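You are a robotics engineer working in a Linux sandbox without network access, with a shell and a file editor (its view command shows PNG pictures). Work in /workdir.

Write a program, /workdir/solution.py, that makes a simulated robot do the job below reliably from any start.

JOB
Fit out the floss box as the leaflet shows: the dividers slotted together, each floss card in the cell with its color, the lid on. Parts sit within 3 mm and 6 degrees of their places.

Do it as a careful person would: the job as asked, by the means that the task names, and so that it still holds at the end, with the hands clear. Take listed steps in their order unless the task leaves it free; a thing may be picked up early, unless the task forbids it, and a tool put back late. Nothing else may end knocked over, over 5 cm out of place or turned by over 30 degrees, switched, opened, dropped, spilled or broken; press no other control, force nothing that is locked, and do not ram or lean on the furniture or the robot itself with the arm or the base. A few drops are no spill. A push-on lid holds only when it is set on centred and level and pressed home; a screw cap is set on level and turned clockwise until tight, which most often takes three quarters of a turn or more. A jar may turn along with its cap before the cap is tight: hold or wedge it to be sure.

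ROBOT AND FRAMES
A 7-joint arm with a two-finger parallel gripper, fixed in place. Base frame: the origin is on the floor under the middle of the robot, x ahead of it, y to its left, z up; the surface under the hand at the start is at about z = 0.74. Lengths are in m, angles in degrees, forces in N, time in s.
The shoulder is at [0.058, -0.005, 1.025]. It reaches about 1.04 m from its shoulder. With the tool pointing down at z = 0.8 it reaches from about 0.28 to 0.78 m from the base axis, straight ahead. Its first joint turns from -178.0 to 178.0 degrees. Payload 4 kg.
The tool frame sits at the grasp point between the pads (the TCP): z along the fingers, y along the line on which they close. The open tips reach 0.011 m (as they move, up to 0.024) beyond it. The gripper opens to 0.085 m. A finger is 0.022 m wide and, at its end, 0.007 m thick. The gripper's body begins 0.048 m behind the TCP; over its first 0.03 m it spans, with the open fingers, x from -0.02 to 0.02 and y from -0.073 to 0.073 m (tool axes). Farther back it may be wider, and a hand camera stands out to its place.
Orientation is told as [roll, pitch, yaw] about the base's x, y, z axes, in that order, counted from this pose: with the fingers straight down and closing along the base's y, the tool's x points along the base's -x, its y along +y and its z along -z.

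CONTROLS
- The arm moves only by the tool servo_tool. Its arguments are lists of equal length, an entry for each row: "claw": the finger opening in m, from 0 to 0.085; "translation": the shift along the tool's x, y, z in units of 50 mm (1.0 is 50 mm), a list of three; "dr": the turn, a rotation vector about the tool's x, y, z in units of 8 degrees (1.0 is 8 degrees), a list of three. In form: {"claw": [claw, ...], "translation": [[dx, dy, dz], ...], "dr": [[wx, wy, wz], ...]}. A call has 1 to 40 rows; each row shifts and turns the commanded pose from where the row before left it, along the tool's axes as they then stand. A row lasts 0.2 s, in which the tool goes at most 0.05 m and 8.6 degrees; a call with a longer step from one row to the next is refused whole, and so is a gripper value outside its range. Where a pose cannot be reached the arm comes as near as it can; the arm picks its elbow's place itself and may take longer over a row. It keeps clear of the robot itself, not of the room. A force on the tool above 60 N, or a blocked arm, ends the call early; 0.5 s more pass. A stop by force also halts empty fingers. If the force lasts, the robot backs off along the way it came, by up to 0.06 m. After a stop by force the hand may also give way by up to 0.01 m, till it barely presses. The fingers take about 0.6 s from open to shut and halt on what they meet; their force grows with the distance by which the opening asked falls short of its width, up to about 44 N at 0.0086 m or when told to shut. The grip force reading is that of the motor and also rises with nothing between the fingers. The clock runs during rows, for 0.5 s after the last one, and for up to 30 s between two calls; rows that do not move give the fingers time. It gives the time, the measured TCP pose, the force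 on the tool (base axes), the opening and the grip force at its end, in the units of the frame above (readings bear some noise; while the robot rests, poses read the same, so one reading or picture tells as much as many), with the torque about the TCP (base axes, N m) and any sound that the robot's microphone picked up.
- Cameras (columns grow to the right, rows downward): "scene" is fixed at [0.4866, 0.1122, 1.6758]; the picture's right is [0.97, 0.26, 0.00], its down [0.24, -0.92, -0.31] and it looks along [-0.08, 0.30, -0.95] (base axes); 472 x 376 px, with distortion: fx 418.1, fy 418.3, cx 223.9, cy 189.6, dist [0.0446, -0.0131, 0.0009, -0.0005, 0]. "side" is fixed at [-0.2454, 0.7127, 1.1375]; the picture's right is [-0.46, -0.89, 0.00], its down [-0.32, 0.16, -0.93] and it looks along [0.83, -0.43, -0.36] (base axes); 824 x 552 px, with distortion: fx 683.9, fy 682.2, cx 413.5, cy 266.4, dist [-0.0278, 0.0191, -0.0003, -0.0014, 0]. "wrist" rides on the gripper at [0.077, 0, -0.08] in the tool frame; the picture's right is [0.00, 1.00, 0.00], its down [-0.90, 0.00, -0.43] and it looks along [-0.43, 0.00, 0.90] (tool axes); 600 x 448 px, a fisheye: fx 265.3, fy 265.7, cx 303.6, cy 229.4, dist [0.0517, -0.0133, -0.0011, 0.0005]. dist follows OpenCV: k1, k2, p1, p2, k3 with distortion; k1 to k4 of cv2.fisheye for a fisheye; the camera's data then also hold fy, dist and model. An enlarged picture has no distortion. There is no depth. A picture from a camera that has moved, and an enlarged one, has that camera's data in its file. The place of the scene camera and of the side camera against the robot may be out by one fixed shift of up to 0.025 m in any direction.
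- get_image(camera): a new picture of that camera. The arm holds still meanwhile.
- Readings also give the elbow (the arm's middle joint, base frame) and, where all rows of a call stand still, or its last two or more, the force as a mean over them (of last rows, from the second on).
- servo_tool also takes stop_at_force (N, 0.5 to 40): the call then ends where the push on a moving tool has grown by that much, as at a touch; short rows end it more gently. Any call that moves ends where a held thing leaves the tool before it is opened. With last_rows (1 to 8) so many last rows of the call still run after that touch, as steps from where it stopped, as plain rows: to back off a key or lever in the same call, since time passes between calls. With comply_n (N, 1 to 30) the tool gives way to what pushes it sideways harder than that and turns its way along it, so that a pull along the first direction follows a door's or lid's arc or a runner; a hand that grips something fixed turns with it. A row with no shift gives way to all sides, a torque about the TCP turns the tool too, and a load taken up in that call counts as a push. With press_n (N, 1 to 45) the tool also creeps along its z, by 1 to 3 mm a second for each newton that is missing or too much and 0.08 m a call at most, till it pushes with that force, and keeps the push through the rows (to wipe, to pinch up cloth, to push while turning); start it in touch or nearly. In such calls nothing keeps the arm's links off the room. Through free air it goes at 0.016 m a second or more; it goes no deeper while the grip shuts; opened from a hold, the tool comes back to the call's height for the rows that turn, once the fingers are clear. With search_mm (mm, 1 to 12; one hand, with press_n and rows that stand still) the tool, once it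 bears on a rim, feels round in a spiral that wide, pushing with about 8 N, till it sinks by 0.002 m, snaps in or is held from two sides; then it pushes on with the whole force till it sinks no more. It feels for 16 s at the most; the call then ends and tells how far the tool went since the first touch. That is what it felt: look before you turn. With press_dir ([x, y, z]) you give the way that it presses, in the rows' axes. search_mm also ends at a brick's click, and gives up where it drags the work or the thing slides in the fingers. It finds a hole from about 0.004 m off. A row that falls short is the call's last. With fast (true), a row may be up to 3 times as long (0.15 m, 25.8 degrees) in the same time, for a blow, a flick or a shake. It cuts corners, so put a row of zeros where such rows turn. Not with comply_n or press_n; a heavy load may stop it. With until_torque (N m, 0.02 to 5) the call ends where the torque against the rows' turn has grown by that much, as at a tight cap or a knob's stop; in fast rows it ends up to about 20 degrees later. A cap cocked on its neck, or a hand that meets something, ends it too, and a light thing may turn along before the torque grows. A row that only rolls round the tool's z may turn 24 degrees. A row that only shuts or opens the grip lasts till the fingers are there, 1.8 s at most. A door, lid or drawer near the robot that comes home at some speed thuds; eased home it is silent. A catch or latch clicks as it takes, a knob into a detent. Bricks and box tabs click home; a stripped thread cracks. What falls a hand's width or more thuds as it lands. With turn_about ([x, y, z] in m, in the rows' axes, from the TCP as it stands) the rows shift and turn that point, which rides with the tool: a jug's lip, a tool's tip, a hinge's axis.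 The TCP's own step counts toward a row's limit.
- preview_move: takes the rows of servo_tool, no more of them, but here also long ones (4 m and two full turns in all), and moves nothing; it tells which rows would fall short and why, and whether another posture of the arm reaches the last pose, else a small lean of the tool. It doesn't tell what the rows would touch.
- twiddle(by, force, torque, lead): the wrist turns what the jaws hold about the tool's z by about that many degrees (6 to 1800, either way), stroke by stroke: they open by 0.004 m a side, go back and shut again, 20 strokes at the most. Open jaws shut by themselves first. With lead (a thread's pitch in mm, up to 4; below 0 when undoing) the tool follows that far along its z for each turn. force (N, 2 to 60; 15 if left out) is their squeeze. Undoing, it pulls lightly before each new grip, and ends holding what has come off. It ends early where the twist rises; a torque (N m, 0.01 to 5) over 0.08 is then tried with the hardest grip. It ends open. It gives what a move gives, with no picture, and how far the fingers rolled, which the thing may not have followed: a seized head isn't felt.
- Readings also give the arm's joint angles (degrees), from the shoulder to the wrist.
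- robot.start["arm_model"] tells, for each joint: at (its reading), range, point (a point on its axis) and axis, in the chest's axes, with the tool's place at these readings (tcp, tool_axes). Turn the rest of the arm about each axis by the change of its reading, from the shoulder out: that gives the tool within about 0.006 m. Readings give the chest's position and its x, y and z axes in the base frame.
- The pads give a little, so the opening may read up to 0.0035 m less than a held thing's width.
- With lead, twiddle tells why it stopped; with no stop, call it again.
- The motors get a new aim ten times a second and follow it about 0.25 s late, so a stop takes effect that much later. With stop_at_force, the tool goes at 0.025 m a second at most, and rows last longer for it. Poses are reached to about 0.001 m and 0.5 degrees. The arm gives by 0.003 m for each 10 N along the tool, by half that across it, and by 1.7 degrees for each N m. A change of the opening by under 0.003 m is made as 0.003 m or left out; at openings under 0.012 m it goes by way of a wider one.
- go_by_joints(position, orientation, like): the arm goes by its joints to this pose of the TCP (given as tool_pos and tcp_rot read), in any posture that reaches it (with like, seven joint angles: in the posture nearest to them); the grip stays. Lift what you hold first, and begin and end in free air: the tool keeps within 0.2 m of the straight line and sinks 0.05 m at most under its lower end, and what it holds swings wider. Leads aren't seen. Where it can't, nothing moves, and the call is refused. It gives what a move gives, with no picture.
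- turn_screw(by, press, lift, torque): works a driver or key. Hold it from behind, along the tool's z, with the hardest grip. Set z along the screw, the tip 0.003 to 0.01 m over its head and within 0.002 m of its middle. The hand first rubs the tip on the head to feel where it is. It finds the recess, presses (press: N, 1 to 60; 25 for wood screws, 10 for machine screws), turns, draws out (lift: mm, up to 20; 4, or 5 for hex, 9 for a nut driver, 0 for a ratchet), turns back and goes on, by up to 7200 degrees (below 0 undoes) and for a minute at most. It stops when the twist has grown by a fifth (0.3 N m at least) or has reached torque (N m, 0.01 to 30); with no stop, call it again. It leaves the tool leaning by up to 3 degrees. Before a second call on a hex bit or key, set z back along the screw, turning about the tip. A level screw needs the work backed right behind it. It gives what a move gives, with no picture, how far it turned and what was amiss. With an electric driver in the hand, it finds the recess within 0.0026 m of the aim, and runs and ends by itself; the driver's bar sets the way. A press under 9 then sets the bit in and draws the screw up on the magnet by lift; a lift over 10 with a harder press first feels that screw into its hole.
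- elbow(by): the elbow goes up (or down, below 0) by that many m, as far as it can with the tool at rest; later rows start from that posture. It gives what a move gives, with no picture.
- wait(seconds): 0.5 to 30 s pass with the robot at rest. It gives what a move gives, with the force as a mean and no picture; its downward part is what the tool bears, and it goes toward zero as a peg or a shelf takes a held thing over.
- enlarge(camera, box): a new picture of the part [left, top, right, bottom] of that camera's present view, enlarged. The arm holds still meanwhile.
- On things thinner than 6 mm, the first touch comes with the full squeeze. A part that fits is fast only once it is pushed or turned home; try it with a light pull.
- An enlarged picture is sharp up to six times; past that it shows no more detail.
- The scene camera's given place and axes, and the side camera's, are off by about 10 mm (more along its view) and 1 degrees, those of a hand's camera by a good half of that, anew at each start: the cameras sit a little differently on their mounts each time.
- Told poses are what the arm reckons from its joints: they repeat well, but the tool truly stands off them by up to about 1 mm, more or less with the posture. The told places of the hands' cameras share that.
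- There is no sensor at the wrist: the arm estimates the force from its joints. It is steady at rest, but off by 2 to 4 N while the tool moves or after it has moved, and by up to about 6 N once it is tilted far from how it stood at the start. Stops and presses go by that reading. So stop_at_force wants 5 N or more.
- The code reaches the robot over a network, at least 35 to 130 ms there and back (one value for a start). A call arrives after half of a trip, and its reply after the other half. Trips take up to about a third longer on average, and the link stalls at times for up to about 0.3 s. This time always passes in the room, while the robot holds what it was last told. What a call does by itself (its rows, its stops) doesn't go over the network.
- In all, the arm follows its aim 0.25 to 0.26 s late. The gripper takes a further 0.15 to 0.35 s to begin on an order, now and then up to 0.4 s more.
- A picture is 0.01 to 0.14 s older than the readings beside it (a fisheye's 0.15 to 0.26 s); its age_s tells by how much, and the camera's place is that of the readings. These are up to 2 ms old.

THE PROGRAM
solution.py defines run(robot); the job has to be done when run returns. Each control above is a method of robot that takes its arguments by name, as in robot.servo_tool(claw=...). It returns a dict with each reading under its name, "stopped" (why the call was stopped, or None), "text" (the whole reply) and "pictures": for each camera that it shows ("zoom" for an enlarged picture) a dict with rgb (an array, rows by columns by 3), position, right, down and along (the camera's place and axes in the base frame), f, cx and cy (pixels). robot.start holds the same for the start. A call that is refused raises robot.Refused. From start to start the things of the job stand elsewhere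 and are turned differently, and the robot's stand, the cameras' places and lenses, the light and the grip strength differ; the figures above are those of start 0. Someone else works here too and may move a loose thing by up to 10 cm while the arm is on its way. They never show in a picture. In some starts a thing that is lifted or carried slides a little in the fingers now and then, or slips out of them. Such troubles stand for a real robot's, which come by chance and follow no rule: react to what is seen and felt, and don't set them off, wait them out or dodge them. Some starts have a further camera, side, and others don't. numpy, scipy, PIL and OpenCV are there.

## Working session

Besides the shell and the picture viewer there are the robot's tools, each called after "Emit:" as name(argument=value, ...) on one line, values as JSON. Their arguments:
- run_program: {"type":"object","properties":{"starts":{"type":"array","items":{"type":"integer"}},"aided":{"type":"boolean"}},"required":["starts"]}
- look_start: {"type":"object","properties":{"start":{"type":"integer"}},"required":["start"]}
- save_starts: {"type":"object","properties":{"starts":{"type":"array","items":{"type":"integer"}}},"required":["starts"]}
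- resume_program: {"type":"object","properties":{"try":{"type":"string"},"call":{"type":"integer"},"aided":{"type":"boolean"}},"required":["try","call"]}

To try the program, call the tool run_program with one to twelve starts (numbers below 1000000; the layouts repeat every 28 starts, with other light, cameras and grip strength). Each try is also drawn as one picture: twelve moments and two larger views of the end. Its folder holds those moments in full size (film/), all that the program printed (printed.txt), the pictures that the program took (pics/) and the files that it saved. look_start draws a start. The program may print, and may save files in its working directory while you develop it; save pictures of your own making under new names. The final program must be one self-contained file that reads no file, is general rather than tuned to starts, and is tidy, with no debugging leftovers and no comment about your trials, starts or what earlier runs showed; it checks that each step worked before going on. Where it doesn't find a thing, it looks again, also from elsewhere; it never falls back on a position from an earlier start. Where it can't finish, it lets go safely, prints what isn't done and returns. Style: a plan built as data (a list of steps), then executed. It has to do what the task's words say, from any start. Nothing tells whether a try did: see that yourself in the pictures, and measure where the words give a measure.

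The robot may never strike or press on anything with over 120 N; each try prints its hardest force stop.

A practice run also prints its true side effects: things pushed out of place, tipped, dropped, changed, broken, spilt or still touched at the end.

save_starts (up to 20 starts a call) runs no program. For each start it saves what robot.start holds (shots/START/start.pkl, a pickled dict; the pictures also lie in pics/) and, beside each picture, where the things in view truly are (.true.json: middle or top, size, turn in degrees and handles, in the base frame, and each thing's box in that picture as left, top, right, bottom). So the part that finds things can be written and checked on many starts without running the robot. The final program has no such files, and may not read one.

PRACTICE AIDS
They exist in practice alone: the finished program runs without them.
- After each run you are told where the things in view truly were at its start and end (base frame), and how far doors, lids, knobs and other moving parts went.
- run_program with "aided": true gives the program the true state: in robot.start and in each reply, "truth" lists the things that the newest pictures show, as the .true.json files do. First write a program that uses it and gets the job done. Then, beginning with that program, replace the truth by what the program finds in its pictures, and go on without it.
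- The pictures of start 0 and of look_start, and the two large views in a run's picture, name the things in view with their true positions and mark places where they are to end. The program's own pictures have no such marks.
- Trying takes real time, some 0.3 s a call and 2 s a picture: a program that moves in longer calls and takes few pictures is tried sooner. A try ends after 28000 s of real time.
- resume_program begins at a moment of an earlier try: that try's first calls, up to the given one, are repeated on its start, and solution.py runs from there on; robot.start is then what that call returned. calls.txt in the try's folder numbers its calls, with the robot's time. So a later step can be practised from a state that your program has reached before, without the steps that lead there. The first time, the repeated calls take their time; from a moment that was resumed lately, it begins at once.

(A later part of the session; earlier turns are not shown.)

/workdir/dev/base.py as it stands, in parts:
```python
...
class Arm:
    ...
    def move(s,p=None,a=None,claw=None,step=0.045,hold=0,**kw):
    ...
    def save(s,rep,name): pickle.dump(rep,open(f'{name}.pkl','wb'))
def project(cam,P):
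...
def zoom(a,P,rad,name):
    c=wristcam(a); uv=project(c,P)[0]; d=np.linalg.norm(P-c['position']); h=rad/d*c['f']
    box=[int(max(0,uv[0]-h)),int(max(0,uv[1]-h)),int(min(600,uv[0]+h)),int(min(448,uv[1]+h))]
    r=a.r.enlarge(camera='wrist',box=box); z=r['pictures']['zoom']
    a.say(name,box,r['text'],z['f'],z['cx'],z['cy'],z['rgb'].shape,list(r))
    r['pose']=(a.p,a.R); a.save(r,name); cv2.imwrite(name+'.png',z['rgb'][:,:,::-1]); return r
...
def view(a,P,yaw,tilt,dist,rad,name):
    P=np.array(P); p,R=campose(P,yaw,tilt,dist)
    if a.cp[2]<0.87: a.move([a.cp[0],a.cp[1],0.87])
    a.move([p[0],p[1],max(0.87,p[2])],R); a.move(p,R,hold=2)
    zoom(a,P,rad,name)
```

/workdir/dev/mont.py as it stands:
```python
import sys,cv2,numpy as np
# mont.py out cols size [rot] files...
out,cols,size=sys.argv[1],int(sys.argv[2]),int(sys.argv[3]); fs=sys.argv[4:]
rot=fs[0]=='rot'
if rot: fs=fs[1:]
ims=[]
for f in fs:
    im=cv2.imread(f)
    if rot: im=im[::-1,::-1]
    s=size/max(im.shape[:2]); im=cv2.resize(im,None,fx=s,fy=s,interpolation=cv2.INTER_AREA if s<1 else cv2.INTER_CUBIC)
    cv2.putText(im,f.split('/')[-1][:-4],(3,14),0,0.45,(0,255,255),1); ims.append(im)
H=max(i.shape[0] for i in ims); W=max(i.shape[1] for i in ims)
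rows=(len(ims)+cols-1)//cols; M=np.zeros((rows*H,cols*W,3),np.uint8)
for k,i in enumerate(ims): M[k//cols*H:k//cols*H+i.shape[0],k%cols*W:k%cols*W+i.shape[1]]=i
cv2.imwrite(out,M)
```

```bash
cd /workdir; grep -v '^box' runs/007_start0/log.txt | cut -c1-150 | sed 's/  */ /g'; grep '^box0' runs/007_start0/log.txt;  python3 dev/mont.py dev/a.png 4 450 runs/007_start0/box[0-8].png runs/007_start0/fing*.png $(ls runs/007_start0/pics/*wrist.png | tail -1)
```

```text
move [0.47 0.414 0.95 ] [ 0. 0. -135.] err [-0.3 0.2 0. ] [ 0.3 0. -0.2] [0.1, -1.2, 0.7] 0.0852 None [ 38 43 -16 63 12 76 -8] 4.0
move [0.4452 0.3892 0.87 ] [ 0. 25.4 -135. ] err [-0.5 0.9 1.4] [-0.2 0.1 -0.1] [-0.9, -1.6, 1.4] 0.0852 None [ 30 32 -21 109 38 18 -34] 5
move [0.4452 0.3892 0.8427] [ 0. 25.4 -135. ] err [-0.2 0.7 1.3] [-0.2 0.1 0. ] [-2.3, -1.5, 2.7] 0.0852 None [ 34 34 -16 110 40 14 -38] 6
move [0.4452 0.3892 0.87 ] [ 0. 25.4 -135. ] err [0.3 0.1 0.7] [-0.1 0.1 -0.1] [-0.3, -0.5, 2.1] 0.0852 None [ 30 32 -21 109 38 18 -34] 7.6
move [0.4733 0.4173 0.87 ] [ 0. -0. -135.] err [-0.3 0.7 1.7] [-0.2 0. 0. ] [-1.2, -1.1, 1.0] 0.0852 None [ 36 48 -18 69 15 66 -10] 9.0
move [0.4733 0.4173 0.8496] [ 0. -0. -135.] err [0.2 0.5 0.9] [-0.1 -0.2 0. ] [-1.2, -0.2, 1.5] 0.0852 None [ 36 49 -18 70 15 63 -10] 10.2
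move [0.4733 0.4173 0.87 ] [ 0. -0. -135.] err [-0.1 0.2 1.1] [-0.1 -0.1 0. ] [0.1, -0.3, 1.5] 0.0852 None [ 36 48 -18 69 15 66 -10] 11.0
move [0.4949 0.4389 0.87 ] [ 0. -19.6 -135. ] err [-0.5 0. 0.6] [-0.1 0.1 -0.1] [-0.8, 0.1, -0.3] 0.0852 None [ 45 77 -8 6 8 117 -1] 1
move [0.4949 0.4389 0.8427] [ 0. -19.6 -135. ] err [-0.1 -0.3 1. ] [-0.1 0.1 -0.2] [-0.7, 0.9, 0.3] 0.0852 None [ 44 76 -8 14 7 110 -1] 14
move [0.4949 0.4389 0.87 ] [ 0. -19.6 -135. ] err [-0.2 0.2 0.6] [-0.1 0.1 -0.1] [-0.7, 0.3, -0.5] 0.0852 None [ 45 77 -8 6 7 117 -1] 1
move [0.484 0.4 0.87 ] [ 0. 15.4 -45. ] err [0. 0.6 1.8] [ 0.2 0. -0.1] [0.2, -0.1, 0.3] 0.0852 None [ 18 53 -37 68 15 66 86] 18.3
move [0.484 0.4 0.8475] [ 0. 15.4 -45. ] err [-0.3 0.3 1. ] [ 0.1 0. -0.1] [-0.8, -0.1, 0.2] 0.0852 None [ 18 54 -37 70 15 64 86] 19.5
move [0.484 0.4 0.87 ] [ 0. 15.4 -45. ] err [-0.5 0.1 1.7] [ 0.3 0. -0.1] [1.4, 0.0, -1.5] 0.0852 None [ 18 53 -37 68 15 66 86] 20.3
move [0.4451 0.4389 0.87 ] [ 0. -19.6 -45. ] err [-0.1 0.3 1. ] [-0.1 0.2 0.1] [-0.4, -2.4, 0.7] 0.0852 None [ 50 51 -19 66 34 74 60] 22.0
move [0.4451 0.4389 0.8427] [ 0. -19.6 -45. ] err [0.5 0.1 1.1] [-0.2 0.2 0.1] [-1.0, -2.2, 1.3] 0.0852 None [ 50 53 -18 68 35 71 58] 23.2
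move [0.4451 0.4389 0.87 ] [ 0. -19.6 -45. ] err [-0.4 0.5 0.5] [-0.1 0.3 0.1] [0.3, -1.5, 1.8] 0.0852 None [ 50 51 -19 66 34 74 60] 24.1
move [0.4656 0.4124 0.87 ] [ 0. -0. 20.] err [ 1.1 -0.1 1.2] [ 0.2 -0.1 0. ] [-0.2, -0.3, 1.2] 0.0852 None [ 25 52 -43 71 35 70 132] 26.4
move [0.4656 0.4124 0.8496] [ 0. -0. 20.] err [-0.4 0.6 0.9] [ 0.1 -0.1 -0.2] [0.6, 0.0, 0.5] 0.0852 None [ 25 54 -42 72 36 67 130] 27.6
move [0.4656 0.4124 0.87 ] [ 0. -0. 20.] err [ 0.2 -0.1 1.3] [ 0.1 -0.2 -0.2] [-0.8, -0.3, 0.9] 0.0852 None [ 25 52 -43 71 35 70 131] 28.5
move [0.456 0.428 0.87 ] [ 0. 15.4 -225. ] err [-0.3 0.7 1.3] [0.1 0. 0. ] [-0.9, -1.8, 1.7] 0.0852 None [ 69 49 28 69 -6 66 -92] 35.3
move [0.456 0.428 0.8475] [ 0. 15.4 -225. ] err [0.1 0.4 0.8] [0.1 0. 0.1] [-1.5, -0.8, 0.1] 0.0852 None [ 68 51 27 71 -6 63 -92] 36.4
move [0.456 0.428 0.87 ] [ 0. 15.4 -225. ] err [0.1 0.6 1. ] [ 0.1 -0.1 0.1] [-0.5, -2.0, -0.2] 0.0852 None [ 68 49 28 69 -6 66 -92] 37.3
move [0.4949 0.3891 0.87 ] [ 0. -19.6 -225. ] err [-0.1 -0. 0.7] [ 0.1 -0.2 -0.2] [-0.3, -0.3, 0.0] 0.0852 None [ 36 49 10 68 -28 72 -64] 3
move [0.4949 0.3891 0.8427] [ 0. -19.6 -225. ] err [-0.5 0.4 1.3] [-0.1 0. -0.1] [-1.4, -0.5, 1.6] 0.0852 None [ 36 51 9 70 -28 68 -63] 4
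move [0.4949 0.3891 0.87 ] [ 0. -19.6 -225. ] err [0. 0.2 1.5] [-0.1 0. -0.1] [0.3, 0.6, -1.9] 0.0852 None [ 36 49 10 68 -28 71 -64] 41.0
move [0.5048 0.414 0.9128] [ 0. -0. -180.] err [-0.2 0.5 0.2] [0. 0.1 0.1] [-1.9, -1.2, 1.7] 0.0852 None [ 47 47 8 60 -6 74 -39] 43.1
move [0.5048 0.414 0.9128] [ 0. -0. -180.] err [0.2 0.5 1.1] [0. 0.1 0. ] [-1.6, -1.5, 0.9] 0.0852 None [ 47 47 8 60 -6 74 -39] 44.3
move [0.47 0.414 0.85 ] [ 0. 0. -135.] err [0.2 0.7 1. ] [0.1 0.2 0.1] [0.1, 0.4, 2.5] 0.0852 None [45 47 -1 72 1 61 -1] 46.1
move [0.4702 0.414 0.85 ] [ 0. 0. -135.] err [-0.2 0.6 0.9] [0. 0.2 0. ] [0.3, 0.8, 2.5] 0.0852 None [45 47 -1 72 1 61 -1] 46.9
move [0.4704 0.414 0.85 ] [ 0. 0. -135.] err [-0.3 0.6 1. ] [0. 0.2 0. ] [0.1, 0.9, 2.8] 0.0852 None [45 47 -1 72 1 61 -1] 47.6
move [0.4706 0.414 0.85 ] [ 0. 0. -135.] err [-0.6 0.6 0.9] [0. 0.2 0. ] [0.2, 0.8, 2.2] 0.0852 None [45 47 -1 72 1 61 -1] 48.4
move [0.4708 0.414 0.85 ] [ 0. 0. -135.] err [-0.7 0.6 0.9] [0. 0.2 0. ] [0.1, 0.6, 2.5] 0.0852 None [45 47 -1 72 1 61 -1] 49.2
move [0.471 0.414 0.85 ] [ 0. 0. -135.] err [0.2 0.8 0.7] [0. 0.2 0. ] [-0.9, -0.4, 1.4] 0.0852 None [44 47 -1 72 1 61 -1] 49.9
move [0.4708 0.414 0.85 ] [ 0. 0. -135.] err [0.3 0.8 0.7] [0. 0.2 0. ] [-0.8, -0.4, 1.3] 0.0852 None [44 47 -1 72 1 61 -1] 50.7
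move [0.4706 0.414 0.85 ] [ 0. 0. -135.] err [-0.5 0.7 0.7] [0. 0.2 0. ] [0.1, -0.2, 0.9] 0.0852 None [45 47 -1 72 1 61 -1] 51.5
move [0.4704 0.414 0.85 ] [ 0. 0. -135.] err [-0.2 0.6 0.8] [0. 0.2 0. ] [0.2, -0.4, 1.0] 0.0852 None [45 47 -1 72 1 61 -1] 52.2
move [0.4702 0.414 0.85 ] [ 0. 0. -135.] err [0. 0.6 0.7] [0. 0.2 0. ] [0.0, -0.4, 1.0] 0.0852 None [45 47 -1 72 1 61 -1] 53.0
move [0.47 0.414 0.85 ] [ 0. 0. -135.] err [0.2 0.6 0.7] [0. 0.2 0. ] [0.1, -0.8, 1.3] 0.0852 None [45 47 -1 72 1 61 -1] 53.8
move [0.471 0.414 0.85 ] [ 0. 0. -135.] err [0.3 0.8 1. ] [0. 0.2 0. ] [0.2, 0.0, 0.4] 0.0852 None [44 47 -1 72 1 61 -1] 54.5
move [0.47 0.414 0.85 ] [ 0. 0. -135.] err [0.3 0.5 0.7] [0. 0.2 0. ] [0.7, -0.5, -0.2] 0.0852 None [45 47 -1 72 1 61 -1] 55.3
move [0.47 0.414 0.85 ] [ 0. 0. -135.] err [0.4 0.5 0.8] [0. 0.2 0. ] [0.6, -0.5, -0.4] 0.0852 None [45 47 -1 72 1 61 -1] 56.0
move [0.47 0.4142 0.85 ] [ 0. 0. -135.] err [0.3 0.2 0.7] [0. 0.2 0. ] [0.4, -0.3, -0.5] 0.0852 None [45 47 -1 72 1 61 -1] 56.8
move [0.47 0.4144 0.85 ] [ 0. 0. -135.] err [0.3 0. 0.7] [0. 0.2 0. ] [0.4, -0.6, -0.3] 0.0852 None [45 47 -1 72 1 61 -1] 57.6
move [0.47 0.4146 0.85 ] [ 0. 0. -135.] err [ 0.3 -0.2 0.7] [0. 0.2 0. ] [0.6, -0.5, -0.3] 0.0852 None [45 47 -1 72 1 61 -1] 58.3
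move [0.47 0.4148 0.85 ] [ 0. 0. -135.] err [-0.1 0.8 0.8] [0. 0.2 0. ] [0.2, -0.7, 0.8] 0.0852 None [45 47 -1 72 1 61 -1] 59.1
move [0.47 0.415 0.85 ] [ 0. 0. -135.] err [0. 0.5 0.6] [0. 0.2 0. ] [0.2, -0.9, 0.7] 0.0852 None [45 47 -1 72 1 61 -1] 59.9
move [0.47 0.4148 0.85 ] [ 0. 0. -135.] err [0. 0.7 0.7] [0. 0.2 0. ] [0.5, -1.0, 0.8] 0.0852 None [45 47 -1 72 1 61 -1] 60.6
move [0.47 0.4146 0.85 ] [ 0. 0. -135.] err [0. 0.9 0.7] [0. 0.2 0. ] [0.3, -1.0, 1.0] 0.0852 None [45 47 -1 72 1 61 -1] 61.4
move [0.47 0.4144 0.85 ] [ 0. 0. -135.] err [ 0.5 -0.2 0.6] [0. 0.2 0. ] [-0.7, 0.1, 0.9] 0.0852 None [44 47 -1 72 1 61 -1] 62.2
move [0.47 0.4142 0.85 ] [ 0. 0. -135.] err [0.4 0.2 0.7] [0. 0.2 0. ] [-0.3, 0.1, 0.9] 0.0852 None [45 47 -1 72 1 61 -1] 62.9
move [0.47 0.414 0.85 ] [ 0. 0. -135.] err [0.4 0.4 0.6] [0. 0.2 0. ] [-0.4, 0.2, 0.9] 0.0852 None [45 47 -1 72 1 61 -1] 63.7
move [0.47 0.415 0.85 ] [ 0. 0. -135.] err [-0.1 0.7 0.9] [0. 0.2 0. ] [-0.8, -0.4, 0.8] 0.0852 None [45 47 -1 72 1 61 -1] 64.5
move [0.47 0.414 0.85 ] [ 0. 0. -135.] err [0.3 0.4 0.6] [0. 0.2 0. ] [-1.0, -0.9, 0.6] 0.0852 None [44 47 -1 72 1 61 -1] 65.2
move [0.47 0.414 0.85 ] [ 0. 0. -135.] err [0.2 0.5 0.8] [0. 0.2 0. ] [-0.9, -0.7, 0.5] 0.0852 None [45 47 -1 72 1 61 -1] 66.0
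move [0.47 0.414 0.8502] [ 0. 0. -135.] err [0.2 0.5 0.5] [0. 0.2 0. ] [-0.9, -0.9, 0.7] 0.0852 None [45 47 -1 72 1 61 -1] 66.8
move [0.47 0.414 0.8504] [ 0. 0. -135.] err [0.2 0.5 0.3] [0. 0.2 0. ] [-0.7, -0.9, 0.7] 0.0852 None [45 47 -1 72 1 61 -1] 67.5
move [0.47 0.414 0.8506] [ 0. 0. -135.] err [0.2 0.6 1.2] [0. 0.2 0. ] [-1.2, -1.2, 0.7] 0.0852 None [45 47 -1 72 1 61 -1] 68.4
move [0.47 0.414 0.8508] [ 0. 0. -135.] err [0.2 0.6 0.9] [0. 0.2 0. ] [-1.2, -0.9, 0.9] 0.0852 None [45 47 -1 72 1 61 -1] 69.2
move [0.47 0.414 0.851] [ 0. 0. -135.] err [0.2 0.6 0.7] [0. 0.2 0. ] [-1.4, -1.0, 0.8] 0.0852 None [45 47 -1 72 1 61 -1] 70.0
move [0.47 0.414 0.8508] [ 0. 0. -135.] err [0.2 0.6 0.9] [0. 0.2 0. ] [-1.2, -1.0, 1.0] 0.0852 None [45 47 -1 72 1 61 -1] 70.7
move [0.47 0.414 0.8506] [ 0. 0. -135.] err [0.2 0.6 1.1] [0. 0.2 0. ] [-1.2, -1.0, 0.8] 0.0852 None [45 47 -1 72 1 61 -1] 71.5
move [0.47 0.414 0.8504] [ 0. 0. -135.] err [0.2 0.6 1.3] [0. 0.2 0. ] [-1.1, -0.9, 0.9] 0.0852 None [45 47 -1 72 1 61 -1] 72.2
move [0.47 0.414 0.8502] [ 0. 0. -135.] err [0.1 0.6 0.4] [0. 0.2 0. ] [-1.1, -1.0, 0.8] 0.0852 None [45 47 -1 72 1 61 -1] 73.0
move [0.47 0.414 0.85 ] [ 0. 0. -135.] err [0.1 0.6 0.7] [0. 0.2 0. ] [-1.1, -0.9, 0.5] 0.0852 None [45 47 -1 72 1 61 -1] 73.8
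move [0.47 0.414 0.851] [ 0. 0. -135.] err [0.2 0.5 0.9] [0. 0.2 0. ] [-0.9, -1.2, 0.7] 0.0852 None [45 47 -1 72 1 61 -1] 74.5
move [0.47 0.414 0.85 ] [ 0. 0. -135.] err [0.2 0.8 0.8] [0. 0.2 0. ] [-0.7, -0.2, 1.1] 0.0852 None [45 47 -1 72 1 61 -1] 75.3
move [0.47 0.414 0.85 ] [ 0. 0. -135.] err [0.2 0.8 0.9] [0. 0.2 0. ] [-1.1, -0.2, 1.3] 0.0852 None [45 47 -1 72 1 61 -1] 76.1
move [0.47 0.414 0.85 ] [ 0. 0. -134.8] err [0.2 0.8 0.9] [ 0. 0.2 -0.2] [-0.9, -0.1, 1.3] 0.0852 None [45 47 -1 72 1 61 -1] 76.9
move [0.47 0.414 0.85 ] [ 0. 0. -134.6] err [0.2 0.7 0.9] [0. 0.2 0.1] [-0.7, 0.9, 1.0] 0.0852 None [44 47 -1 72 1 61 0] 77.6
move [0.47 0.414 0.85 ] [ 0. 0. -134.4] err [0.2 0.8 0.9] [ 0. 0.2 -0.1] [-0.2, 0.8, 1.1] 0.0852 None [44 47 -1 72 1 61 0] 78.4
move [0.47 0.414 0.85 ] [ 0. 0. -134.6] err [0.2 0.8 0.9] [0. 0.2 0.1] [-0.4, 0.9, 1.3] 0.0852 None [44 47 -1 72 1 61 0] 79.2
move [0.47 0.414 0.85 ] [ 0. 0. -134.8] err [0.3 0.7 0.9] [ 0.1 0.2 -0.2] [-1.0, 0.9, 0.9] 0.0852 None [44 47 -1 72 1 61 -1] 79.9
move [0.47 0.414 0.85 ] [ 0. 0. -135.] err [0.2 0.8 0.9] [0. 0.2 0. ] [-1.2, 0.7, 1.4] 0.0852 None [45 47 -1 72 1 61 -1] 80.7
move [0.47 0.414 0.88 ] [ 0. 0. -135.] err [0. 0.3 1. ] [0. 0.2 0. ] [-0.5, 0.4, 1.9] 0.0852 None [44 45 -1 70 1 65 -1] 81.6
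move [0.47 0.414 0.85 ] [ 0. 0. -135.] err [1.1 0.5 2.1] [0. 0.2 0. ] [-1.8, -1.4, -0.4] 0.0852 None [44 47 -1 72 1 61 -1] 82.4
move [0.47 0.414 0.85 ] [ 0. 0. -135.] err [0. 0.6 1. ] [0. 0.2 0. ] [-1.3, -1.6, 0.3] 0.0852 None [44 47 -1 72 1 61 -1] 83.7
move [0.47 0.414 0.88 ] [ 0. 0. -135.] err [-0.1 0.3 0.7] [0. 0.2 0. ] [0.1, -1.4, 0.7] 0.0852 None [44 45 -2 70 1 65 -1] 84.5
move [0.47 0.414 0.85 ] [ 0. 0. -135.] err [-0.2 0.7 1. ] [0. 0.1 0. ] [-0.1, -0.3, 1.2] 0.0852 None [44 47 -2 72 1 61 -1] 85.4
move [0.47 0.414 0.85 ] [ 0. 0. -135.] err [-0.1 0.7 1.2] [0. 0.2 0. ] [0.1, -0.3, 1.7] 0.0852 None [44 47 -2 72 1 61 -1] 86.8
move [0.47 0.414 0.88 ] [ 0. 0. -135.] err [-0.1 0.2 0.7] [0. 0.2 0. ] [0.2, -0.3, 1.3] 0.0852 None [44 45 -2 70 1 65 -1] 87.7
move [0.47 0.414 0.85 ] [ 0. 0. -135.] err [0.5 0.3 1.2] [0. 0.2 0. ] [-0.5, -0.7, 0.8] 0.0852 None [44 47 -2 72 1 61 -1] 88.4
move [0.47 0.414 0.85 ] [ 0. 0. -135.] err [0.1 0. 0.9] [0. 0.2 0. ] [-0.4, -0.4, 0.6] 0.0852 None [44 47 -2 72 2 61 -1] 89.8
move [0.47 0.414 0.85 ] [ 0. 0. -135.] err [0.1 0. 0.9] [0. 0.2 0. ] [-0.5, -0.6, 0.6] 0.0201 None [44 47 -2 72 2 61 -1] 91.4
0.02 0.0
move [0.47 0.414 0.85 ] [ 0. 0. -135.] err [0.1 0. 0.8] [0. 0.2 0. ] [-0.5, -0.7, 0.4] 0.0121 None [44 47 -2 72 1 61 -1] 92.3
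0.012 0.1
move [0.47 0.414 0.85 ] [ 0. 0. -135.] err [0.1 0. 0.9] [0. 0.2 0. ] [-0.3, -0.5, 0.7] 0.0 None [44 47 -2 72 2 61 -1] 93.5
0.0 33.8
move [0.47 0.414 0.85 ] [ 0. 0. -135.] err [0.1 0. 0.9] [0. 0.2 0. ] [-0.4, -0.6, 0.5] 0.006 None [44 47 -2 72 2 61 -1] 94.7
0.006 0.0
move [0.47 0.414 0.85 ] [ 0. 0. -135.] err [0.1 0. 0.9] [0. 0.2 0. ] [-0.4, -0.6, 0.6] 0.0 None [44 47 -2 72 1 61 -1] 95.6
0.0 34.9
move [0.47 0.414 0.85 ] [ 0. 0. -135.] err [0.1 0. 0.9] [0. 0.2 0. ] [-0.4, -0.8, 0.6] 0.01 None [44 47 -2 72 1 61 -1] 96.6
0.009 0.0
move [0.47 0.414 0.85 ] [ 0. 0. -135.] err [0.1 0. 0.9] [0. 0.2 0. ] [-0.5, -0.7, 0.4] 0.0041 None [44 47 -2 72 1 61 -1] 97.8
0.004 0.0
move [0.47 0.414 0.85 ] [ 0. 0. -135.] err [0.1 0. 0.9] [0. 0.2 0. ] [-0.7, -0.7, 0.7] 0.0121 None [44 47 -2 72 2 61 -1] 98.8
0.012 0.0
move [0.47 0.414 0.85 ] [ 0. 0. -135.] err [0.1 0. 0.9] [0. 0.2 0. ] [-0.5, -0.7, 0.6] 0.008 None [44 47 -2 72 2 61 -1] 100.0
0.008 0.1
move [0.47 0.414 0.85 ] [ 0. 0. -135.] err [0.1 0. 0.9] [0. 0.2 0. ] [-0.3, -0.9, 0.6] 0.0 None [44 47 -2 72 2 61 -1] 101.2
0.0 35.2
fing0 [234, 242, 376, 384] 3.68 times; it has an f, cx and cy of its own 976.9 293.6 -46.6 (600, 600, 3) ['stopped', 'text', '3.68 times; it has an f,
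move [0.47 0.414 0.85 ] [ 0. 0. -135.] err [0.1 0. 0.9] [0. 0.2 0. ] [-0.5, -0.6, 0.5] 0.0201 None [44 47 -2 72 1 61 -1] 102.5
fing20 [234, 242, 376, 384] 3.68 times; it has an f, cx and cy of its own 976.9 293.6 -46.6 (600, 600, 3) ['stopped', 'text', '3.68 times; it has an f
box0 [202, 126, 409, 332] 2.64 times; it has an f, cx and cy of its own 701.4 293.7 301.1 (600, 600, 3) ['stopped', 'text', '2.64 times; it has an f, cx and cy of its own', 'truth', 'pictures']
```

View /workdir/dev/a.png

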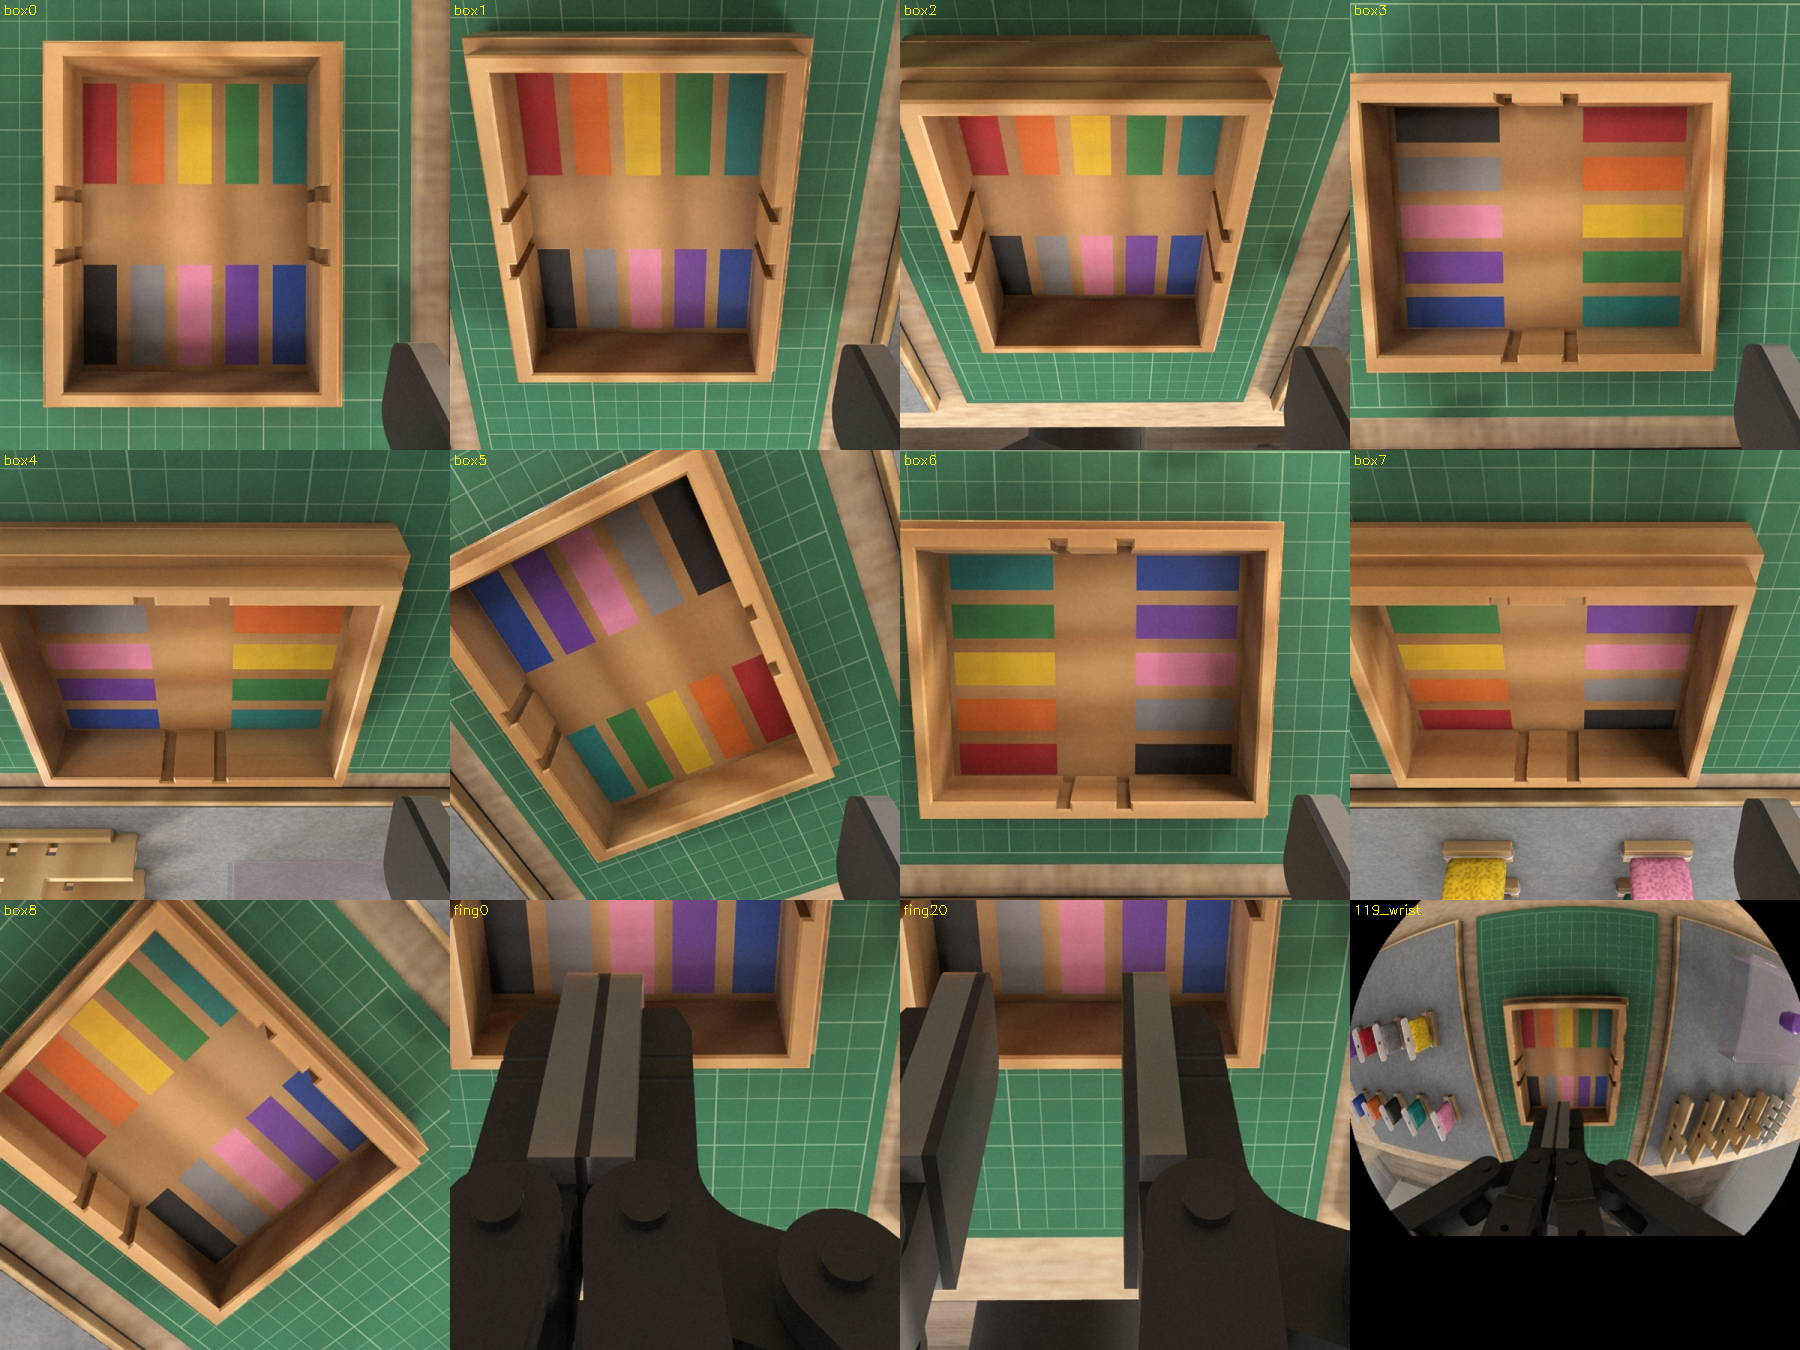

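```bash
cd /workdir; cat > dev/vis.py <<'E'
import numpy as np, cv2, pickle
from scipy.spatial.transform import Rotation as Rot
from scipy.optimize import least_squares
def T_of(R=np.eye(3),t=(0,0,0)):
    T=np.eye(4); T[:3,:3]=R; T[:3,3]=t; return T
def delta(v): return T_of(Rot.from_rotvec(v[3:6]).as_matrix(),v[:3])
def flat(x,y,z,yaw): return T_of(Rot.from_euler('z',yaw,degrees=True).as_matrix(),(x,y,z))
def ap(T,P): return P@T[:3,:3].T+T[:3,3]
inv=np.linalg.inv
class View:
    def __init__(s,pic):
        s.rgb=pic['rgb']; s.im=cv2.GaussianBlur(pic['rgb'].astype(np.float32),(0,0),0.8)
        R=Rot.from_matrix(np.c_[pic['right'],pic['down'],pic['along']]).as_matrix()
        s.T=T_of(R,np.array(pic['position'])*1000); s.f,s.cx,s.cy=pic['f'],pic['cx'],pic['cy']
    def px(s,C): return np.stack([s.f*C[...,0]/C[...,2]+s.cx,s.f*C[...,1]/C[...,2]+s.cy],-1)
    def at(s,uv):
        return cv2.remap(s.im,uv[...,0].astype(np.float32),uv[...,1].astype(np.float32),cv2.INTER_LINEAR,borderMode=cv2.BORDER_REPLICATE)
def load(f): return View(pickle.load(open(f,'rb'))['pictures']['zoom'])
def hidden(P,eye,solids,eps=0.3):
    h=np.zeros(len(P),bool); d=eye-P; L=np.linalg.norm(d,axis=1); d=d/L[:,None]; d=np.where(abs(d)<1e-9,1e-9,d)
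    for lo,hi in solids:
        a=(np.array(lo)+eps-P)/d; b=(np.array(hi)-eps-P)/d
        t0=np.minimum(a,b).max(1); t1=np.maximum(a,b).min(1); h|=(t1>np.maximum(t0,0))&(t0<L)
    return h
def samples(edges,step=2.0,trim=1.0):
    P=[];D=[];I=[]
    for k,(a,b) in enumerate(edges):
        a,b=np.array(a,float),np.array(b,float); L=np.linalg.norm(b-a); d=(b-a)/L
        n=max(1,int(round((L-2*trim)/step)))
        for t in trim+(L-2*trim)*(np.arange(n)+.5)/n: P.append(a+d*t); D.append(d); I.append(k)
    return np.array(P),np.array(D),np.array(I)
def search(v,C,P,D,reach):
    uv=v.px(ap(C,P)); t=v.px(ap(C,P+D*0.1))-uv; t/=np.linalg.norm(t,axis=1)[:,None]; n=np.c_[-t[:,1],t[:,0]]
    s=np.arange(-reach-1,reach+1.01,0.5)
    prof=sum(v.at(uv[:,None]+n[:,None]*s[None,:,None]+t[:,None]*o) for o in(-2,-1,0,1,2))/5
    g=np.linalg.norm(prof[:,2:]-prof[:,:-2],axis=2); s=s[1:-1]
    k=g[:,1:-1].argmax(1)+1; i=np.arange(len(k)); a,b,c=g[i,k-1],g[i,k],g[i,k+1]
    off=s[k]+0.25*(a-c)/np.minimum(a-2*b+c,-1e-6)
    h,w=v.rgb.shape[:2]
    ok=(b>=a)&(b>=c)&(b>3)&(uv[:,0]>3)&(uv[:,1]>3)&(uv[:,0]<w-4)&(uv[:,1]<h-4)
    return uv+n*off[:,None],n,ok
def draw(v,C,edges,k=2,col=(0,255,255),im=None):
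    if im is None: im=cv2.resize(v.rgb[:,:,::-1],None,fx=k,fy=k,interpolation=cv2.INTER_CUBIC)
    for e in edges:
        u=(v.px(ap(C,np.array(e,float)))+.5)*k-.5
        cv2.line(im,tuple(np.round(u[0]*16).astype(int)),tuple(np.round(u[1]*16).astype(int)),col,1,cv2.LINE_AA,4)
    return im
def rect(x0,x1,y0,y1,z): return [((x0,y0,z),(x1,y0,z)),((x1,y0,z),(x1,y1,z)),((x1,y1,z),(x0,y1,z)),((x0,y1,z),(x0,y0,z))]
def ortho(v,C,o,ex,ey,w,h,res):
    gx,gy=np.meshgrid(np.arange(-w,w,1/res),np.arange(h,-h,-1/res))
    P=np.array(o)+gx[...,None]*np.array(ex)+gy[...,None]*np.array(ey); uv=v.px(ap(C,P)).astype(np.float32)
    return cv2.remap(v.rgb,uv[...,0],uv[...,1],cv2.INTER_CUBIC)[:,:,::-1].copy()
E
cat > dev/geo1.py <<'E'
import sys; sys.path.insert(0,'dev')
from vis import *
np.set_printoptions(precision=3,suppress=True,linewidth=150)
V=[load(f'runs/007_start0/box{k}.pkl') for k in range(9)]
# frame: origin at the floor's top
g0=dict(pitch=16.5,pw=5.8,y0=14,y1=49.,zt=25,ox=46,oy=57,ix=40,iy=51)
def model(g):
    E=[]
    for i in range(-2,3):
        for s in(1,-1): E+=rect(i*g['pitch']-g['pw'],i*g['pitch']+g['pw'],s*g['y0'],s*g['y1'],0)
    return E
walls=lambda g:[((-50,-61,-4),(-g['ix']+1,61,g['zt'])),((g['ix']-1,-61,-4),(50,61,g['zt'])),((-50,-61,-4),(50,-g['iy']+1,g['zt'])),((-50,g['iy']-1,-4),(50,61,g['zt']))]
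# yellow / pink / red / blue centroids for a first pose
B=flat(470,414,747,-45)
cols={'y':((0,31.5),(225,175,45)),'p':((0,-31.5),(225,120,140)),'o':((-16.5,31.5),(225,105,40)),'g':((16.5,31.5),(55,125,55)),'pu':((16.5,-31.5),(105,55,125)),'b':((33,-31.5),(35,55,115)),'r':((-33,31.5),(165,35,40))}
C=[None]*9
# hand-eye guess by coarse search on view 0
def fitview(v,c,g,reaches):
    P,D,I=samples(model(g))
    for r in reaches:
        vis=~hidden(P,inv(c)[:3,3],walls(g),0)
        q,n,ok=search(v,c,P,D,r); ok&=vis
        f=lambda x:((v.px(ap(c@delta(x),P[ok]))-q[ok])*n[ok]).sum(1)
        s=least_squares(f,np.zeros(6),loss='cauchy',f_scale=max(0.4,r/4),x_scale=[1,1,1,.01,.01,.01]); c=c@delta(s.x)
    return c,np.median(abs(s.fun)),(P[ok],q[ok],n[ok],I[ok])
v=V[0]
obj=np.array([(-38.8,49,0),(38.8,49,0),(38.8,-49,0),(-38.8,-49,0)]); img=np.array([(84,84),(306,84),(306,364),(84,364)])*600/450
ok,rv,tv=cv2.solvePnP(obj,img,np.array([[v.f,0,v.cx],[0,v.f,v.cy],[0,0,1]]),None)
c=inv(v.T)@B
s=least_squares(lambda x:(v.px(ap(T_of(t=x)@c,obj))-img).ravel(),np.zeros(3)); print(s.x,s.fun)
X=T_of(t=s.x)
for k,v in enumerate(V):
    C[k],e,_=fitview(v,X@inv(v.T)@B,g0,(9,6,4,3)); print(k,e)
keys=['pw','y0','y1']
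for it in range(3):
    obs=[]
    for k,v in enumerate(V):
        C[k],e,o=fitview(v,C[k],g0,(3,)); obs.append(o)
    P0,_,I0=samples(model(g0)); E0=np.array(model(g0))
    def f(x):
        g=dict(g0); g.update(zip(keys,x[54:])); E=np.array(model(g)); r=[]
        for k,(P,q,n,I) in enumerate(obs):
            t=np.linalg.norm(P-E0[I,0],axis=1)/np.linalg.norm(E0[I,1]-E0[I,0],axis=1); Q=E[I,0]+t[:,None]*(E[I,1]-E[I,0])
            r.append(((V[k].px(ap(C[k]@delta(x[6*k:6*k+6]),Q))-q)*n).sum(1))
        return np.concatenate(r)
    s=least_squares(f,np.r_[np.zeros(54),[g0[k] for k in keys]],loss='cauchy',f_scale=0.3,x_scale='jac')
    g0.update(zip(keys,s.x[54:])); C=[C[k]@delta(s.x[6*k:6*k+6]) for k in range(9)]; print(s.x[54:],np.median(abs(s.fun)))
# hand-eye with scale
def f(x):
    r=[]
    for k,v in enumerate(V):
        c=C[k].copy(); c[:3,3]*=x[12]
        e=inv(B@delta(x[6:12]))@v.T@delta(x[:6])@c
        r.append(np.r_[e[:3,3],Rot.from_matrix(e[:3,:3]).as_rotvec()*200])
    return np.concatenate(r)
s=least_squares(f,np.r_[np.zeros(12),1]); print(s.x[:3],np.degrees(s.x[3:6]),s.x[6:9],np.degrees(s.x[9:12]),s.x[12]); r=s.fun.reshape(-1,6); r[:,3:]*=57.3/200; print(r)
pickle.dump((C,g0,s.x),open('dev/geo1.pkl','wb'))
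E
python3 dev/geo1.py
```

```text
[ -8.998   0.507 -19.379] [ 0.153 -0.091  0.007 -0.11  -0.261  0.254  0.101 -0.054]
0 0.15052712582183314
1 0.1091971422803769
2 0.08669049477479206
3 0.15842547130865375
4 0.14877747378215045
5 0.09598454665589021
6 0.10446060528458803
7 0.13425748063907245
8 0.08126291900424507
[ 5.815 14.077 48.973] 0.09635221007736952
[ 5.813 14.078 48.969] 0.08983385603767464
[ 5.814 14.08  48.971] 0.09044479129617725
[ 8.971 -0.762 11.532] [-0.489  0.332  0.147] [ 0.677 -1.016  2.992] [-0.069  0.044 -0.16 ] 1.0303475257817076
[[-0.01  -0.298 -0.148  0.001 -0.004  0.   ]
 [-0.225 -0.011 -0.076 -0.019 -0.047  0.003]
 [-0.198 -0.164  0.312  0.029  0.005  0.007]
 [-0.21  -0.495  0.067 -0.004  0.13   0.016]
 [ 0.091  1.721 -0.149 -0.046 -0.075 -0.02 ]
 [ 0.47  -0.688 -0.123  0.022 -0.001 -0.003]
 [ 0.125 -0.093 -0.113  0.035  0.062 -0.007]
 [ 0.118  0.123  0.067  0.009 -0.029 -0.004]
 [-0.16  -0.096  0.164 -0.027 -0.041  0.007]]
```

```bash
cd /workdir; cat > dev/geo2.py <<'E'
import sys; sys.path.insert(0,'dev')
from vis import *
np.set_printoptions(precision=2,suppress=True,linewidth=150)
V=[load(f'runs/007_start0/box{k}.pkl') for k in range(9)]
C,g,x=pickle.load(open('dev/geo1.pkl','rb'))
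for c in C: c[:3,3]*=17/16.5
pickle.dump(C,open('dev/geo2.pkl','wb'))
def tri(obs):
    f=lambda P:np.concatenate([V[k].px(ap(C[k],P))-np.array(u)*600/450 for k,u in obs]); s=least_squares(f,np.zeros(3)); return s.x,abs(s.fun).max()
print(tri([(1,(490-450,72)),(0,(64,57)),(3,(1711-1350,100))]))
print(tri([(0,(44,41)),(1,(470-450,54))]))
ims=[]
for k,z in((0,22.5),(4,22.5),(7,22.5),(1,22.5)):
    im=ortho(V[k],C[k],(0,0,z),(1,0,0),(0,1,0),55,66,6)
    for m in range(-60,61,5):
        cv2.line(im,(330+m*6,0),(330+m*6,8+8*(m%10==0)),(255,255,255),1); cv2.line(im,(0,396+m*6),(8+8*(m%10==0),396+m*6),(255,255,255),1)
    ims.append(im)
cv2.imwrite('dev/a.png',np.hstack(ims[:3]))
E
python3 dev/geo2.py
```

```text
(array([-40.76,  52.88,  21.47]), np.float64(1.793052540384565))
(array([-45.54,  57.61,  22.78]), np.float64(3.3799872311454564))
```

View /workdir/dev/a.png

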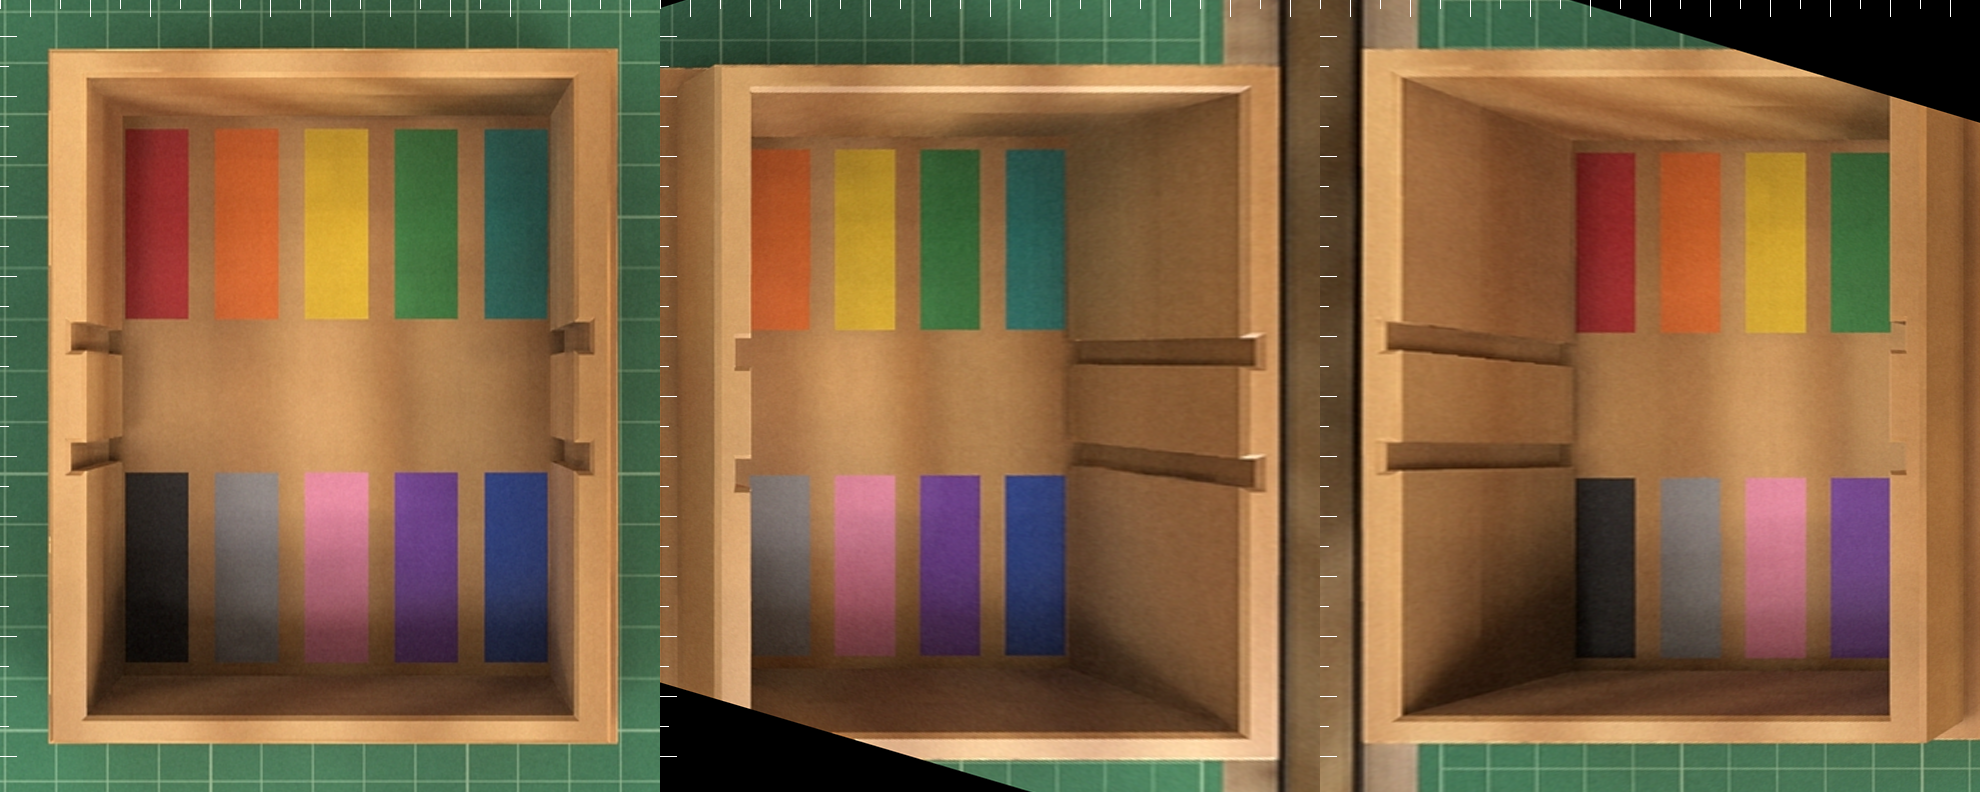

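```bash
cd /workdir; cat dev/base.py > solution.py; cat >> solution.py <<'E'
def run(robot):
    a=Arm(robot)
    B=np.array([0.47,0.414,0.758]); ex=np.array([.7071,-.7071,0]); ey=np.array([.7071,.7071,0])
    a.move([0.47,0.414,0.95],[0,0,-135])
    for k,(yaw,tilt,d) in enumerate([(-135,5,0.18),(-135,40,0.18),(-45,5,0.18),(-45,45,0.18)]):
        view(a,B,yaw,tilt,d,0.075,f'box{k}')
        for j,(x,y) in enumerate([(.042,0),(-.042,0),(.042,.052),(-.042,-.052)]):
            zoom(a,B+ex*x+ey*y+[0,0,0.01],0.03,f'box{k}_{j}')
    side=robot.start['pictures']['side']
    def show(name,off,rad):
        P=side['position']+side['along']*0.4
        a.move([a.cp[0],a.cp[1],0.97]); back=a.cp.copy()
        a.move([0.35,0.42,0.99]); a.move(P,[0,0,-117.5]); a.move(a=[-21,0,-117.5],hold=3)
        uv=project(side,a.p+a.R[:,2]*off)[0]; h=rad/0.4*side['f']
        r=robot.enlarge(camera='side',box=[int(uv[0]-h),int(uv[1]-h*.66),int(uv[0]+h),int(uv[1]+h*.66)]); r['pose']=(a.p,a.R); a.save(r,name); cv2.imwrite(name+'.png',r['pictures']['zoom']['rgb'][:,:,::-1])
        zoom(a,a.p+a.R[:,2]*off+a.R[:,0]*0.02,rad*0.8,name+'_w')
        a.move(a=[0,0,-117.5]); a.move([0.35,0.42,0.99],[0,0,-135]); a.move(back)
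    for name,(x,y,top),depth,rad in (('comb',(0.619,0.145,0.774),0.008,0.06),('div',(0.499,0.265,0.788),0.011,0.07),('card',(0.335,0.471,0.791),0.007,0.05)):
        a.move([a.cp[0],a.cp[1],0.9]); a.move([x,y,0.9],[0,0,-135],claw=0.016)
        z=top-depth+0.024-0.0009
        a.move([x,y,z+0.03],hold=2); zoom(a,np.array([x,y,top-0.01]),rad,name+'_pre')
        a.move([x,y,z],step=0.01,hold=1); a.move(claw=0.0); zoom(a,np.array([x,y,top-0.01]),rad,name+'_grip')
        a.move([x,y,z+0.03],step=0.01)
        show(name,0.03,rad)
        a.move([x,y,z+0.02],hold=2); a.move([x,y,z],step=0.005,stop_at_force=8); a.move(claw=0.016); a.move([x,y,z+0.03],step=0.01)
E
```

```text
(no output)
```

Emit:
run_program(starts=[0])

```text
start 0: the program ran to its end; ended at 108 s after 95 calls; force stops 0; side effects: floss divider0 on the floor; picture: runs/008_start0/film.png
truly, at the start (base frame, m): floss box middle [0.47, 0.414, 0.758], turned -45.0 degrees; comb strip middle [0.619, 0.145, 0.762], turned 45.0 degrees; comb strip middle [0.649, 0.115, 0.762], turned 45.0 degrees; tab divider middle [0.499, 0.265, 0.769], turned -45.0 degrees; tab divider middle [0.529, 0.235, 0.769], turned -45.0 degrees; tab divider middle [0.558, 0.205, 0.769], turned -45.0 degrees; tab divider middle [0.588, 0.176, 0.769], turned -45.0 degrees; floss card middle [0.337, 0.604, 0.77], turned -45.0 degrees; floss card middle [0.237, 0.569, 0.77], turned -45.0 degrees; floss card middle [0.402, 0.538, 0.77], turned -45.0 degrees; floss card middle [0.272, 0.669, 0.77], turned -45.0 degrees; floss card middle [0.302, 0.504, 0.77], turned -45.0 degrees; floss card middle [0.27, 0.536, 0.77], turned -45.0 degrees; floss card middle [0.369, 0.571, 0.77], turned -45.0 degrees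; floss card middle [0.335, 0.471, 0.77], turned -45.0 degrees; floss card middle [0.304, 0.636, 0.77], turned -45.0 degrees
truly, at the end (base frame, m): floss box middle [0.47, 0.414, 0.758], turned -45.0 degrees; comb strip middle [0.62, 0.145, 0.762], turned 46.0 degrees; comb strip middle [0.649, 0.115, 0.762], turned 45.0 degrees; tab divider middle [0.345, 0.374, 0.002], turned -135.0 degrees; tab divider middle [0.529, 0.235, 0.769], turned -45.0 degrees; tab divider middle [0.558, 0.205, 0.769], turned -45.0 degrees; tab divider middle [0.588, 0.176, 0.769], turned -45.0 degrees; floss card middle [0.337, 0.604, 0.77], turned -45.0 degrees; floss card middle [0.237, 0.569, 0.77], turned -45.0 degrees; floss card middle [0.402, 0.538, 0.77], turned -45.0 degrees; floss card middle [0.272, 0.669, 0.77], turned -45.0 degrees; floss card middle [0.302, 0.504, 0.77], turned -45.0 degrees; floss card middle [0.27, 0.536, 0.77], turned -45.0 degrees; floss card middle [0.369, 0.571, 0.77], turned -45.0 degrees; floss card middle [0.32, 0.487, 0.757], turned 134.0 degrees; floss card middle [0.304, 0.636, 0.77], turned -45.0 degrees
```

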